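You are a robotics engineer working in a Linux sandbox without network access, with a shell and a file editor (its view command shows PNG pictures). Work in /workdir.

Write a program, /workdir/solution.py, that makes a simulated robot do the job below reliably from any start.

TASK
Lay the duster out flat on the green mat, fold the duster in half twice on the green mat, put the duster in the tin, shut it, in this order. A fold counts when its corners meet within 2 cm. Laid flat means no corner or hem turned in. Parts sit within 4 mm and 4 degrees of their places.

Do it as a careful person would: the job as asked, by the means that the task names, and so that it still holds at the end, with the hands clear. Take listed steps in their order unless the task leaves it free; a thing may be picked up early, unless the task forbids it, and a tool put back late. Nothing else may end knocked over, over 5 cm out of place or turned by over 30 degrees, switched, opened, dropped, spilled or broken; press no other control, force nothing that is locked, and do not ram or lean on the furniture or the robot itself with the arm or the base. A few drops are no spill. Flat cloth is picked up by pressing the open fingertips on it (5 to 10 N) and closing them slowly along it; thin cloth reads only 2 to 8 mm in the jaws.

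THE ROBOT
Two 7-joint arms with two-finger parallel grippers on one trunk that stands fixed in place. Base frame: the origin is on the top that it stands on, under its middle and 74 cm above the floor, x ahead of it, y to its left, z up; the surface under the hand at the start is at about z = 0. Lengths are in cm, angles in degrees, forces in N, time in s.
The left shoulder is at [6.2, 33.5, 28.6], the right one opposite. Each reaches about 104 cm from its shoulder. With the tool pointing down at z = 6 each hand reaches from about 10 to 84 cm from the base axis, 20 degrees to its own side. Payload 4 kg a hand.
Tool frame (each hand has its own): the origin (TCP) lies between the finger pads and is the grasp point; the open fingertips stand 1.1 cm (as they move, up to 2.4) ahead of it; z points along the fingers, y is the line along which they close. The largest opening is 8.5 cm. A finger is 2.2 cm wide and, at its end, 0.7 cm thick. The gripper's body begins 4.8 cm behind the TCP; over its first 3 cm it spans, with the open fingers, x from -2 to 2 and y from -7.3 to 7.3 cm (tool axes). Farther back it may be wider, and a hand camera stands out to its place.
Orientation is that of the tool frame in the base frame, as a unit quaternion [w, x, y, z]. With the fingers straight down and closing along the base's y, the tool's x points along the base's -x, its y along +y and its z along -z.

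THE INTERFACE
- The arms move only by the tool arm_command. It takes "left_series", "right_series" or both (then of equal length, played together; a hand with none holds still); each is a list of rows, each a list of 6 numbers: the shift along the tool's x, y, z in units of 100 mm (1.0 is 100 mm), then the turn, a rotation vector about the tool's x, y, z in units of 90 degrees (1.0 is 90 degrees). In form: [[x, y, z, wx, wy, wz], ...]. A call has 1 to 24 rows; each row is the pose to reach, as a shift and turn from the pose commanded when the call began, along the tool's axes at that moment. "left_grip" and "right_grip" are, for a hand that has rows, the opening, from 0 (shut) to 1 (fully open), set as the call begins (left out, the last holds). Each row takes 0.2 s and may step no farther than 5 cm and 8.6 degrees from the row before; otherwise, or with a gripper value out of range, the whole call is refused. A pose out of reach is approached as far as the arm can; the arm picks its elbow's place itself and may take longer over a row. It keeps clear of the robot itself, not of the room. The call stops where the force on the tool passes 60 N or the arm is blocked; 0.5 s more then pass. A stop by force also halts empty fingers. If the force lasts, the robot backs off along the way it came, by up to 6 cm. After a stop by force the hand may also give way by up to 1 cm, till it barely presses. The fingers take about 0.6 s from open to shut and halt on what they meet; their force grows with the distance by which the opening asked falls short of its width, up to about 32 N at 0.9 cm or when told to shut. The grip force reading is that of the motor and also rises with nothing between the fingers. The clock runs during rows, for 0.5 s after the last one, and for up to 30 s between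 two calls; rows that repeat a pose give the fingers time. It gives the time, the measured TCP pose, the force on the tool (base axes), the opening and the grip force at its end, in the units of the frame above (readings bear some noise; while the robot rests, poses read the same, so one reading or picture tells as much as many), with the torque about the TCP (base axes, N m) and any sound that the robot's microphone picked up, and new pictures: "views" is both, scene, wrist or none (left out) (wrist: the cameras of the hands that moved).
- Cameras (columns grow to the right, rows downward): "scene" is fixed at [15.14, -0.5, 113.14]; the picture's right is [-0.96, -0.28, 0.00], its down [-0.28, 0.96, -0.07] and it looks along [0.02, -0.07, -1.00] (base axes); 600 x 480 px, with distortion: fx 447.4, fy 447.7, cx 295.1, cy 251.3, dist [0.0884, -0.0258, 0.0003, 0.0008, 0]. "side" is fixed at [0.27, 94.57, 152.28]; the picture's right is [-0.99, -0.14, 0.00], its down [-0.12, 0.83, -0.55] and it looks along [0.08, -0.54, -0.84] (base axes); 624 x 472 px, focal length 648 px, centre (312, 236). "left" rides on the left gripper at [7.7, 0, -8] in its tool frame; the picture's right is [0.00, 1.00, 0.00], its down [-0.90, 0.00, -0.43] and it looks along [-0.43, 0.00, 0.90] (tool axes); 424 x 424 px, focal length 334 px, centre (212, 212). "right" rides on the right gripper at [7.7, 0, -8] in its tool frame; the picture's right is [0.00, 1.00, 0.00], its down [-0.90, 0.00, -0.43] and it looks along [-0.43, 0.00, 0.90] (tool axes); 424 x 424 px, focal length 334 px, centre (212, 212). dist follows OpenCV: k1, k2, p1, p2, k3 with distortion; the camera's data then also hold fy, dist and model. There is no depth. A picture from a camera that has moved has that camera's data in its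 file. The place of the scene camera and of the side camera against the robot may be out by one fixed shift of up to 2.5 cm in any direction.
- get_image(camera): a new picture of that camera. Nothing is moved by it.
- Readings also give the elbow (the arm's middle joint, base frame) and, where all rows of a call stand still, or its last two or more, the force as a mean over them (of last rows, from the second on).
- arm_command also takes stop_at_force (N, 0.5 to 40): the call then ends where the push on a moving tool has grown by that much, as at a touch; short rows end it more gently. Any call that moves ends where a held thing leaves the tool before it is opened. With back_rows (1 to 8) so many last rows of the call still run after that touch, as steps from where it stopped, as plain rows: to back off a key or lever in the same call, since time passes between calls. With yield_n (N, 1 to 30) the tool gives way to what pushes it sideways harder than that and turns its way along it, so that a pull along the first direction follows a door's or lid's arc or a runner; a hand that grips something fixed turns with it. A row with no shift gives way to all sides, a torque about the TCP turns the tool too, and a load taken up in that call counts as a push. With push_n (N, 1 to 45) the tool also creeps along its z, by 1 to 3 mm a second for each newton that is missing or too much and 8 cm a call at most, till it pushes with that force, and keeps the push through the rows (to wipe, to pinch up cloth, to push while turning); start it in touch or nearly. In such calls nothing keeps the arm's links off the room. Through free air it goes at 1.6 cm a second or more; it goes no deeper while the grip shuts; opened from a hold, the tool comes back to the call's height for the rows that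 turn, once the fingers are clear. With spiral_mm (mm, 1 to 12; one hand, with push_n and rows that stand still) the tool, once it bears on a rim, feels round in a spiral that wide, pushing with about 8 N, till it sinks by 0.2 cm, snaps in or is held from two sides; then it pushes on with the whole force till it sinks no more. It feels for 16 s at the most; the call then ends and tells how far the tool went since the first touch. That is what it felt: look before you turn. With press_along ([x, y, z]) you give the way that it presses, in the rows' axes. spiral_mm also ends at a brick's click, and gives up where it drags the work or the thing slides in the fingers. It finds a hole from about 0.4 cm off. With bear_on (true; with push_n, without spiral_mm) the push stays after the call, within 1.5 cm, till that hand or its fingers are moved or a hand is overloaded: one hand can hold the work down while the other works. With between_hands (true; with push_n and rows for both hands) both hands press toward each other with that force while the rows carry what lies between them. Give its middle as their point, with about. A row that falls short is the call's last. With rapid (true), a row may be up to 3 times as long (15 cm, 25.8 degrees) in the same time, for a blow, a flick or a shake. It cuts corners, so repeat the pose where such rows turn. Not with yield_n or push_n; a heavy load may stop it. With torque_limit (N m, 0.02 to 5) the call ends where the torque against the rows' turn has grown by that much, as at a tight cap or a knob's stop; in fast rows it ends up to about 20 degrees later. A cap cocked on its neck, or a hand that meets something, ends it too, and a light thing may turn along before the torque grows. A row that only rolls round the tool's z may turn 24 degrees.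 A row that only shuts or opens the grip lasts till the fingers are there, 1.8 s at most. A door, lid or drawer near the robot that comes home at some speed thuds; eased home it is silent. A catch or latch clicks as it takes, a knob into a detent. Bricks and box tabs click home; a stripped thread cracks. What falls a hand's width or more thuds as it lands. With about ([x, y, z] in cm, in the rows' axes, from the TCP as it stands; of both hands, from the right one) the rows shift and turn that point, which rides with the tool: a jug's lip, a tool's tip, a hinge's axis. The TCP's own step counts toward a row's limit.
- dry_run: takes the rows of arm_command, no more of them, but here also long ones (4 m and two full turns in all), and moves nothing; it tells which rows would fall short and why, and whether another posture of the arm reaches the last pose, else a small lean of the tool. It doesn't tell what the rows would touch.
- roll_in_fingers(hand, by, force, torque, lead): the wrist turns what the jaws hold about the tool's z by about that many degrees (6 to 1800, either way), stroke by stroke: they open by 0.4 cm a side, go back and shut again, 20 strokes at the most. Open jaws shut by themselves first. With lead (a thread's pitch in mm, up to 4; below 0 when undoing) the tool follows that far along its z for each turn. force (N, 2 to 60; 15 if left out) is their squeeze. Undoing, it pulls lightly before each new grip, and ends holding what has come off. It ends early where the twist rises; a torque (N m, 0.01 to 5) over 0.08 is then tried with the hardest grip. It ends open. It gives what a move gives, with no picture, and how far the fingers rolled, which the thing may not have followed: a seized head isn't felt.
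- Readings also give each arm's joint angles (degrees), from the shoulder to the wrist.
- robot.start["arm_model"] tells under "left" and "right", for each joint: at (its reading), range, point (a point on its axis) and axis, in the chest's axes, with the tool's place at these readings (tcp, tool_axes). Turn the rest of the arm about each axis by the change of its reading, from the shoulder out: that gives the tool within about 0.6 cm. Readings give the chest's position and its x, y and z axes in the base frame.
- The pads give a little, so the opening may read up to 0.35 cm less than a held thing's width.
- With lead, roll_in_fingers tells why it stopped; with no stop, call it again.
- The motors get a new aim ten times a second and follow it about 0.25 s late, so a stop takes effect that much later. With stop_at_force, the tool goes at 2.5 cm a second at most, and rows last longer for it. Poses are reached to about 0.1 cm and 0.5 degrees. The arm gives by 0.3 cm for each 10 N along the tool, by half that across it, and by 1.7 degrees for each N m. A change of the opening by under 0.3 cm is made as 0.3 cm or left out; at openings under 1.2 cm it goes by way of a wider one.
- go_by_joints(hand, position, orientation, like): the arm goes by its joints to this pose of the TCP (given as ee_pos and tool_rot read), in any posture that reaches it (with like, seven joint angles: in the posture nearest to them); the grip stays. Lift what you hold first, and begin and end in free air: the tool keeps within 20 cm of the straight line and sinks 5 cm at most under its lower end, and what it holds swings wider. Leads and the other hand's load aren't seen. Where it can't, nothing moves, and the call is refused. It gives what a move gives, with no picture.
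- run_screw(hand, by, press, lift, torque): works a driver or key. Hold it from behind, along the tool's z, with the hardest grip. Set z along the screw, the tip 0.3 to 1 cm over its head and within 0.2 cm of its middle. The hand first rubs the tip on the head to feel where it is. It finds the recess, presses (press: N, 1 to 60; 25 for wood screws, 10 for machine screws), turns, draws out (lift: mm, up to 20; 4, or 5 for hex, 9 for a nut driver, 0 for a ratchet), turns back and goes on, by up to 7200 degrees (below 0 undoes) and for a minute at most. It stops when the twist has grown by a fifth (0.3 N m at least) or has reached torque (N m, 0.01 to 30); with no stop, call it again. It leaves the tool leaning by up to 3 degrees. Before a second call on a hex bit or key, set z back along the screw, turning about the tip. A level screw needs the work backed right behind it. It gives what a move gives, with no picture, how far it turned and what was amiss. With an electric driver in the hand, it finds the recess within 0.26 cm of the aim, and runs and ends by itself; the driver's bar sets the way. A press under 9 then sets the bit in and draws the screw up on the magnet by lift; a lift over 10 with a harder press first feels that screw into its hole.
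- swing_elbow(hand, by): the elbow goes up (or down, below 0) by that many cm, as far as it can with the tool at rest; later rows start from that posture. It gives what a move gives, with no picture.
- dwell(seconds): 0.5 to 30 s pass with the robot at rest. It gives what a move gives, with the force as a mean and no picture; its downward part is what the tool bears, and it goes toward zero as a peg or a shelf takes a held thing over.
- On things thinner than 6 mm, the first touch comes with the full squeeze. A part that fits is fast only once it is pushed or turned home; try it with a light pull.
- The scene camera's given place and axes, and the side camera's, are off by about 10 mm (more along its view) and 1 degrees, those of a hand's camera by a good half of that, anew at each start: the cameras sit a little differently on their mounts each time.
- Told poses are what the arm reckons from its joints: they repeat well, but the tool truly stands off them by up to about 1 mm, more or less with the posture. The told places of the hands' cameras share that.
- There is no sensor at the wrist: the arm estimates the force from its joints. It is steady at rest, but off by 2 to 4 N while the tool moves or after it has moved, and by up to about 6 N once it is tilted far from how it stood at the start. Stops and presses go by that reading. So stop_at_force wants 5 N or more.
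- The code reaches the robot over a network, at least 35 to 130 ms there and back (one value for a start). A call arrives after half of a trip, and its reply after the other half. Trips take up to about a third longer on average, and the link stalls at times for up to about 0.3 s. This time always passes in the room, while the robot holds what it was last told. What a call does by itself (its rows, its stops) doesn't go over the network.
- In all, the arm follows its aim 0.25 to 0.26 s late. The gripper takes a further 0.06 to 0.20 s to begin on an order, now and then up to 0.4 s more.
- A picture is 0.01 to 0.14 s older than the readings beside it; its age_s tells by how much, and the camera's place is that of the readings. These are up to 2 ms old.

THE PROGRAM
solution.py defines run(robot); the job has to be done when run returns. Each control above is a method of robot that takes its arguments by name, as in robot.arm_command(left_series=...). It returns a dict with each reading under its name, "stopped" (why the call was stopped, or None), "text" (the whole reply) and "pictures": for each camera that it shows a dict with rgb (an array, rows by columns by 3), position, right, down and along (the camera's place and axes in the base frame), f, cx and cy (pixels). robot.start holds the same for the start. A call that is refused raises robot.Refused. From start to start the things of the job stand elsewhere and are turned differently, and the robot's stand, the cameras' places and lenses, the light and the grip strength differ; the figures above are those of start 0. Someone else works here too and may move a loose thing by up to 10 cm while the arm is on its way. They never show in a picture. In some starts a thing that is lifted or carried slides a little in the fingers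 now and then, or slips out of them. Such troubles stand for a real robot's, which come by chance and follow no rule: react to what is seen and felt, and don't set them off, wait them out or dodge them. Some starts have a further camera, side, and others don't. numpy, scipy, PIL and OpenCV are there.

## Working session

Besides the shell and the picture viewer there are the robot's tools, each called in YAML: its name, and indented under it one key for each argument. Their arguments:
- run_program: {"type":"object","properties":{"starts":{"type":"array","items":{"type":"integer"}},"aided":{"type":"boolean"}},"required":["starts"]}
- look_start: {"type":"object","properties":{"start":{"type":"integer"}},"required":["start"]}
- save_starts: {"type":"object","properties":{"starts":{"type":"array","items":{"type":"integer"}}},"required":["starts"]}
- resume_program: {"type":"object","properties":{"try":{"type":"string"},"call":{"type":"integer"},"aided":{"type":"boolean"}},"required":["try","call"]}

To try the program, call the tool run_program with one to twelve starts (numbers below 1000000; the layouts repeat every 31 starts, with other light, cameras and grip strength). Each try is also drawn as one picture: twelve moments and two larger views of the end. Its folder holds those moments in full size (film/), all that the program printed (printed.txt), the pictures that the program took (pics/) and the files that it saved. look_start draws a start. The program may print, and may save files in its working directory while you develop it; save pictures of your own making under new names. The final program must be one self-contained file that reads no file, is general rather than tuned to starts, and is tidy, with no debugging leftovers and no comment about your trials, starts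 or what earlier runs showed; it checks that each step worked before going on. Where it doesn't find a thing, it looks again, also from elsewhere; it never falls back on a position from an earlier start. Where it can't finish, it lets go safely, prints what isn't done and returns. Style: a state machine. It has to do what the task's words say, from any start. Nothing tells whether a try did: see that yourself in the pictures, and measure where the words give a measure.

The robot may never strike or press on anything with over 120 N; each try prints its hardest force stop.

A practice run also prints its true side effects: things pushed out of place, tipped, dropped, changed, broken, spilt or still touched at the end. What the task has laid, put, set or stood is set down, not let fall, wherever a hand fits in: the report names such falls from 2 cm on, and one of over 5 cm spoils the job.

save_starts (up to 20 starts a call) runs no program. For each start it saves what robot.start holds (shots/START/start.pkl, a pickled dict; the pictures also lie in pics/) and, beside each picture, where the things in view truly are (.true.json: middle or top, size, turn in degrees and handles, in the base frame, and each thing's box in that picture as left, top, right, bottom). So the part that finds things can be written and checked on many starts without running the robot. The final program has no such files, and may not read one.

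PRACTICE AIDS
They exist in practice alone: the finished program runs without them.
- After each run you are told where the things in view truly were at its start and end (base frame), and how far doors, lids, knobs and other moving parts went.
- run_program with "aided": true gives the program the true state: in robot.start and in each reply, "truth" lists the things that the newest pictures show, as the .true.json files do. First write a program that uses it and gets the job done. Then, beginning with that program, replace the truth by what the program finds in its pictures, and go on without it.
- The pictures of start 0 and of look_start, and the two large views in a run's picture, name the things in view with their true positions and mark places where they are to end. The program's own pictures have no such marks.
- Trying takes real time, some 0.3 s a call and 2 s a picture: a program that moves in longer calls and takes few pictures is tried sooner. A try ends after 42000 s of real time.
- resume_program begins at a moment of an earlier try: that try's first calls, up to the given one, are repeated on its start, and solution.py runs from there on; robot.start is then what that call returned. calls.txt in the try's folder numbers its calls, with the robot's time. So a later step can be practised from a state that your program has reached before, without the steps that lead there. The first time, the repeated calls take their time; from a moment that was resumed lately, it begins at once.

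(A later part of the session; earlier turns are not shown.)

View /workdir/m_flat.png

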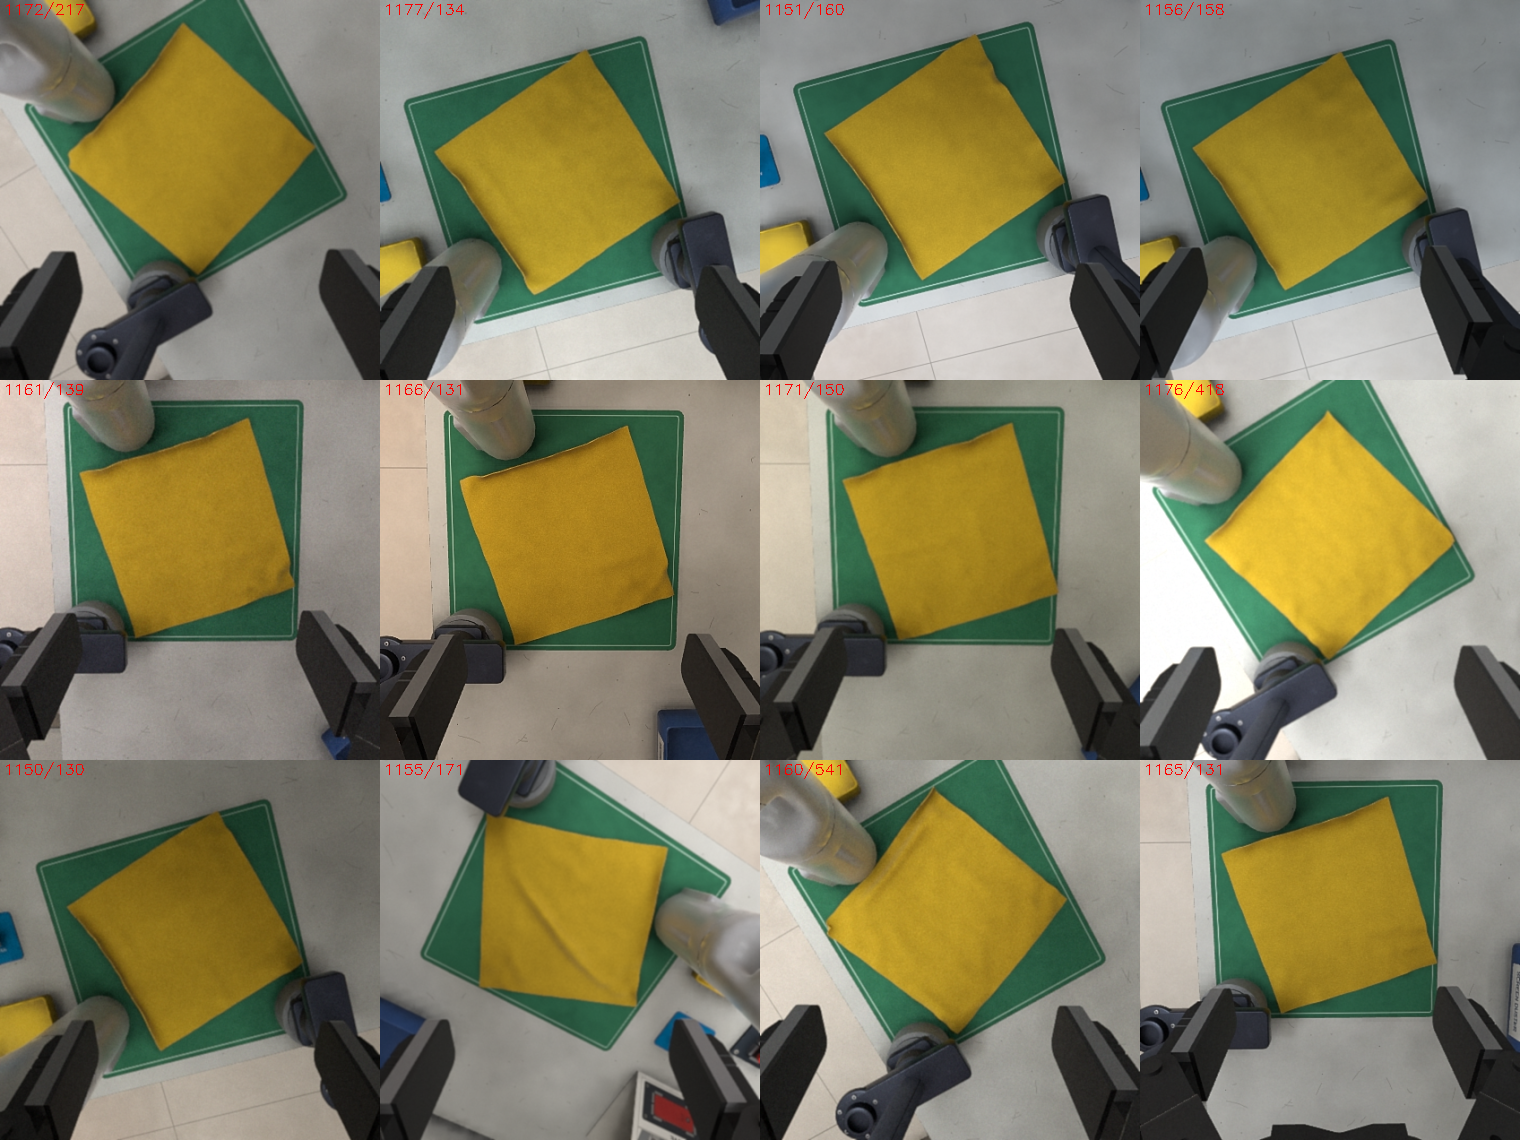

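View /workdir/m_lid.png

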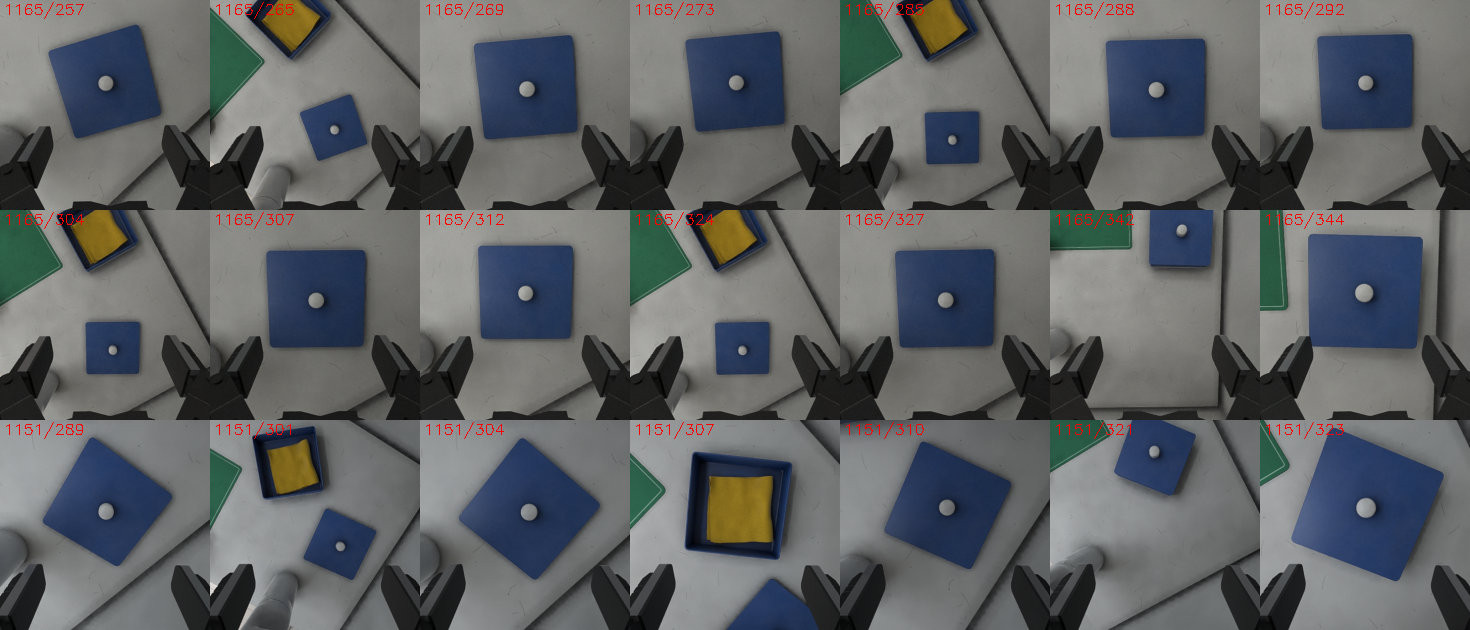

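View /workdir/m_mat.png

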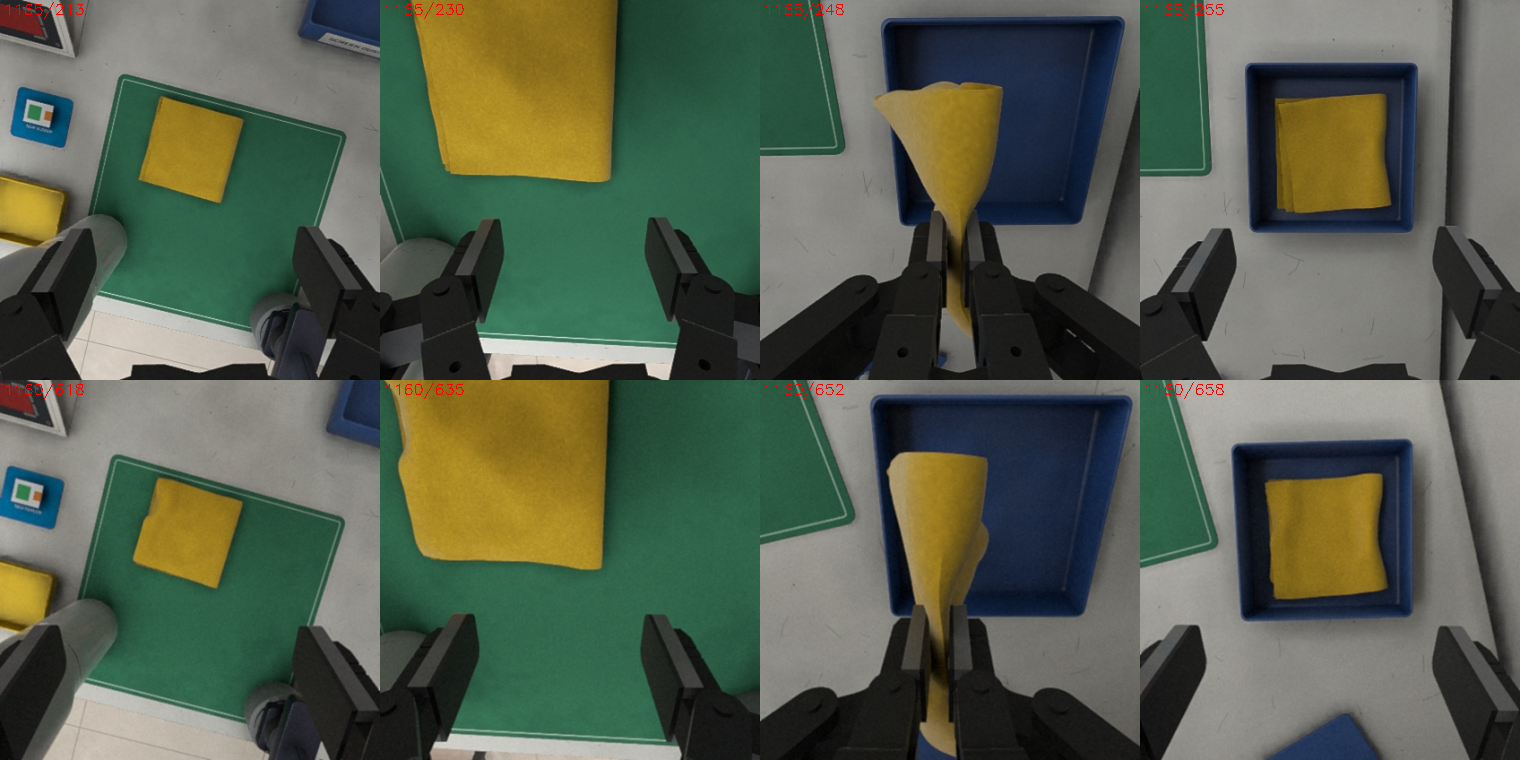

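```bash
cd /workdir && grep -n "def put_lid_on" -A42 dev/tin.py | cut -d- -f2- | cut -c1-150; python3 - <<'E'
import glob, cv2, numpy as np
def crop(s,n,x,y,r=45):
    f=[q for q in glob.glob(f'runs/055_start{s}/pics/{n:03d}_*.png') if 'left' in q or 'right' in q][0]
    im=cv2.copyMakeBorder(cv2.imread(f),r,r,r,r,0); x=int(x*424/380)+r; y=int(y*424/380)+r
    c=cv2.resize(im[y-r:y+r,x-r:x+r],(380,380),interpolation=cv2.INTER_CUBIC); cv2.putText(c,f'{s}/{n}',(3,14),0,.5,(0,0,255),1); return c
cv2.imwrite('m_z.png',np.vstack([np.hstack([crop(1172,217,85,155),crop(1160,541,85,165),crop(1176,418,80,160),crop(1176,418,298,158)]),np.hstack([crop(1166,131,105,100),crop(1161,139,280,200),crop(1151,160,235,75),crop(1160,541,200,255)])]))
E
sed -n 224,246p runs/055_start1165/calls.txt | cut -c1-30 | tr '\n' ';'; cmp solution.py runs/055_start1165/solution.py && echo same
```

```text
136:def put_lid_on(arms, scene):
    """Takes the lid by its knob and presses it onto the tin; True if it went home, else it is taken back."""
    tin, lid = scene.tin, scene.lid
    turn = nearest(tin.yaw - lid.yaw, 0, 90)
    hand = take_knob(arms, scene, lid.centre, 4, range(0, 360, 15), tin.centre, turn)
    start = arms.where(hand)
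    seat = turned(start, tin.centre, turn) + SEATED * UP
    carried = arms.move({hand: [start + (SEATED + 1.8) * UP, seat + 1.8 * UP]}, step=2.5, turn=5)
    zero = np.clip(arms.force(hand)[2], -4, 4)
    home = carried and arms.touch(hand, seat - 0.9 * UP, 6) and abs(arms.where(hand)[2] - seat[2]) < 0.25
    if home:
        arms.press(hand, [arms.where(hand)] * 3, zero + 10)
    else:
        set_lid_down(arms, hand, lid.centre, -turn)
    leave_knob(arms, hand)
    return home


def take_lid_off(arms, scene, knob):
    """Takes a lid that lies askew on the tin, or leans on it, back to where it lay before."""
    tin = scene.tin
    slope = heading([tin.outside(knob + step) - tin.outside(knob - step) for step in np.eye(2)])
    hand = take_knob(arms, scene, knob, 9, slope + np.add.outer([0, 180], [-15, 0, 15]).ravel(), scene.lid.centre)
    set_lid_down(arms, hand, scene.lid.centre)
    leave_knob(arms, hand)
224 461.6 s arm_command;225 463.8 s arm_command;226 464.5 s arm_command;227 469.0 s go_by_joints;228 469.7 s arm_command;229 470.5 s arm_command;230 473.9 s arm_command;231 475.4 s arm_command;232 478.4 s arm_command;233 479.1 s arm_command;234 481.3 s arm_command;235 483.4 s arm_command;236 484.8 s arm_command;237 489.3 s arm_command;238 490.9 s arm_command;239 495.1 s arm_command;240 498.9 s arm_command;241 500.2 s arm_command;242 501.4 s arm_command;243 504.2 s arm_command;244 504.9 s arm_command;245 508.7 s go_by_joints;246 509.4 s arm_command;same
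```

View /workdir/m_z.png

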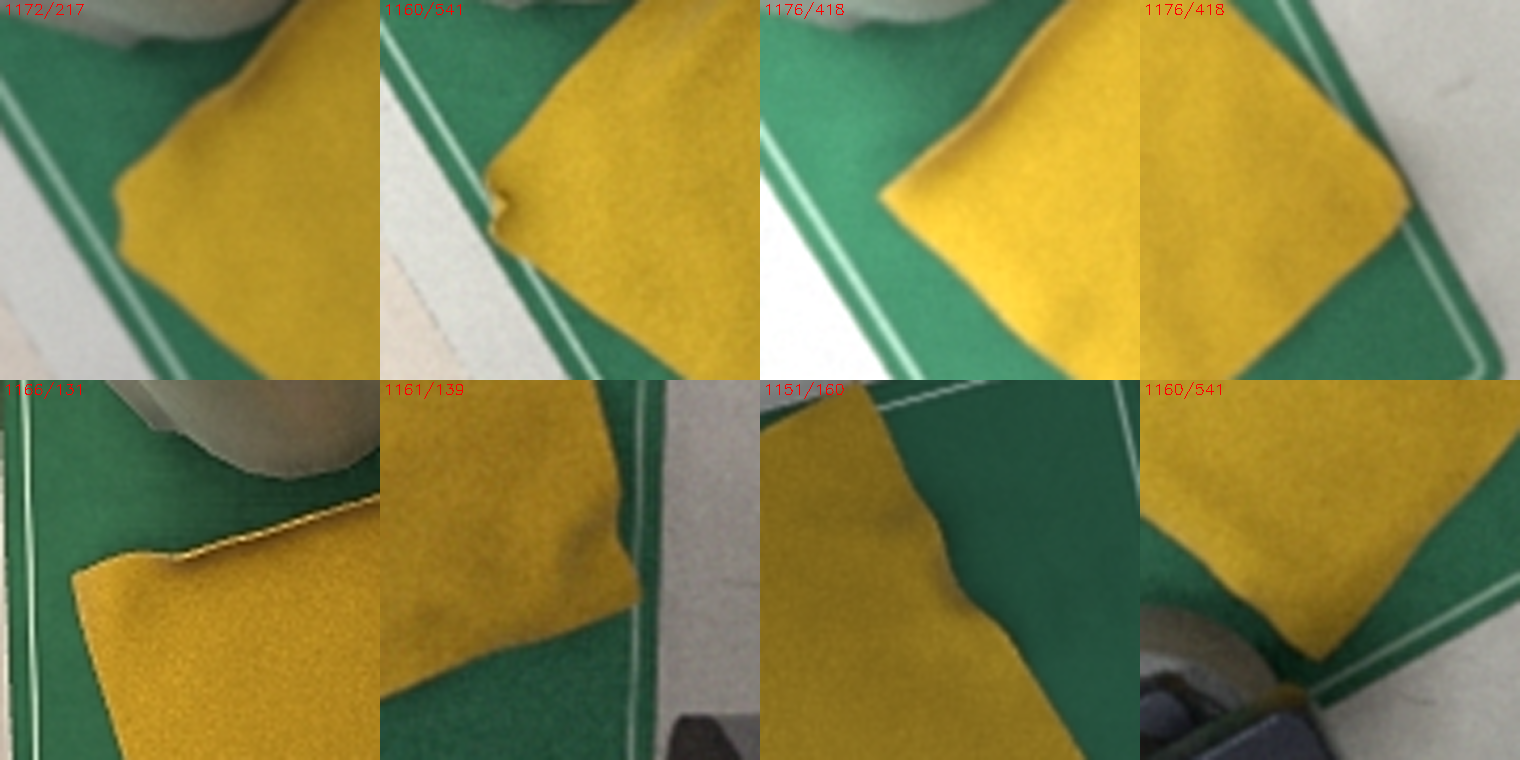

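```bash
cd /workdir && cmp solution.py runs/055_start1165/solution.py && echo "solution.py is the file that ran" && python3 -m py_compile solution.py && grep -n "^import\|^from" solution.py; grep -nciE "open\(|imwrite|imread|pickle|truth|debug|trial" solution.py; grep -n "def set_lid_down" -A14 solution.py | cut -c1-150
```

```text
solution.py is the file that ran
1:from collections import namedtuple
2:from contextlib import suppress
3:from itertools import product
5:import cv2
6:import numpy as np
7:from scipy.ndimage import gaussian_filter1d, maximum_filter1d
8:from scipy.optimize import least_squares, minimize
9:from scipy.spatial.transform import Rotation as Rot
0
1612:def set_lid_down(arms, hand, place, turn=0.0):
1613-    """Takes the lid, if it is still held, to a free place and sets it down there."""
1614-    lifted = arms.where(hand) * (1 - UP) + max(arms.where(hand)[2] + 1.5, KNOB_GRIP + SEATED + 3) * UP
1615-    over = turned(lifted, place, turn)
1616-    if arms.holds(hand) and arms.move({hand: [lifted, over]}, step=2.5, turn=5):
1617-        arms.touch(hand, over * (1 - UP) + (KNOB_GRIP - 1.2) * UP, 9)
1618-
1619-
1620-def put_lid_on(arms, scene):
1621-    """Takes the lid by its knob and presses it onto the tin; True if it went home, else it is taken back."""
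1622-    tin, lid = scene.tin, scene.lid
1623-    turn = nearest(tin.yaw - lid.yaw, 0, 90)
1624-    hand = take_knob(arms, scene, lid.centre, 4, range(0, 360, 15), tin.centre, turn)
1625-    start = arms.where(hand)
1626-    seat = turned(start, tin.centre, turn) + SEATED * UP
```

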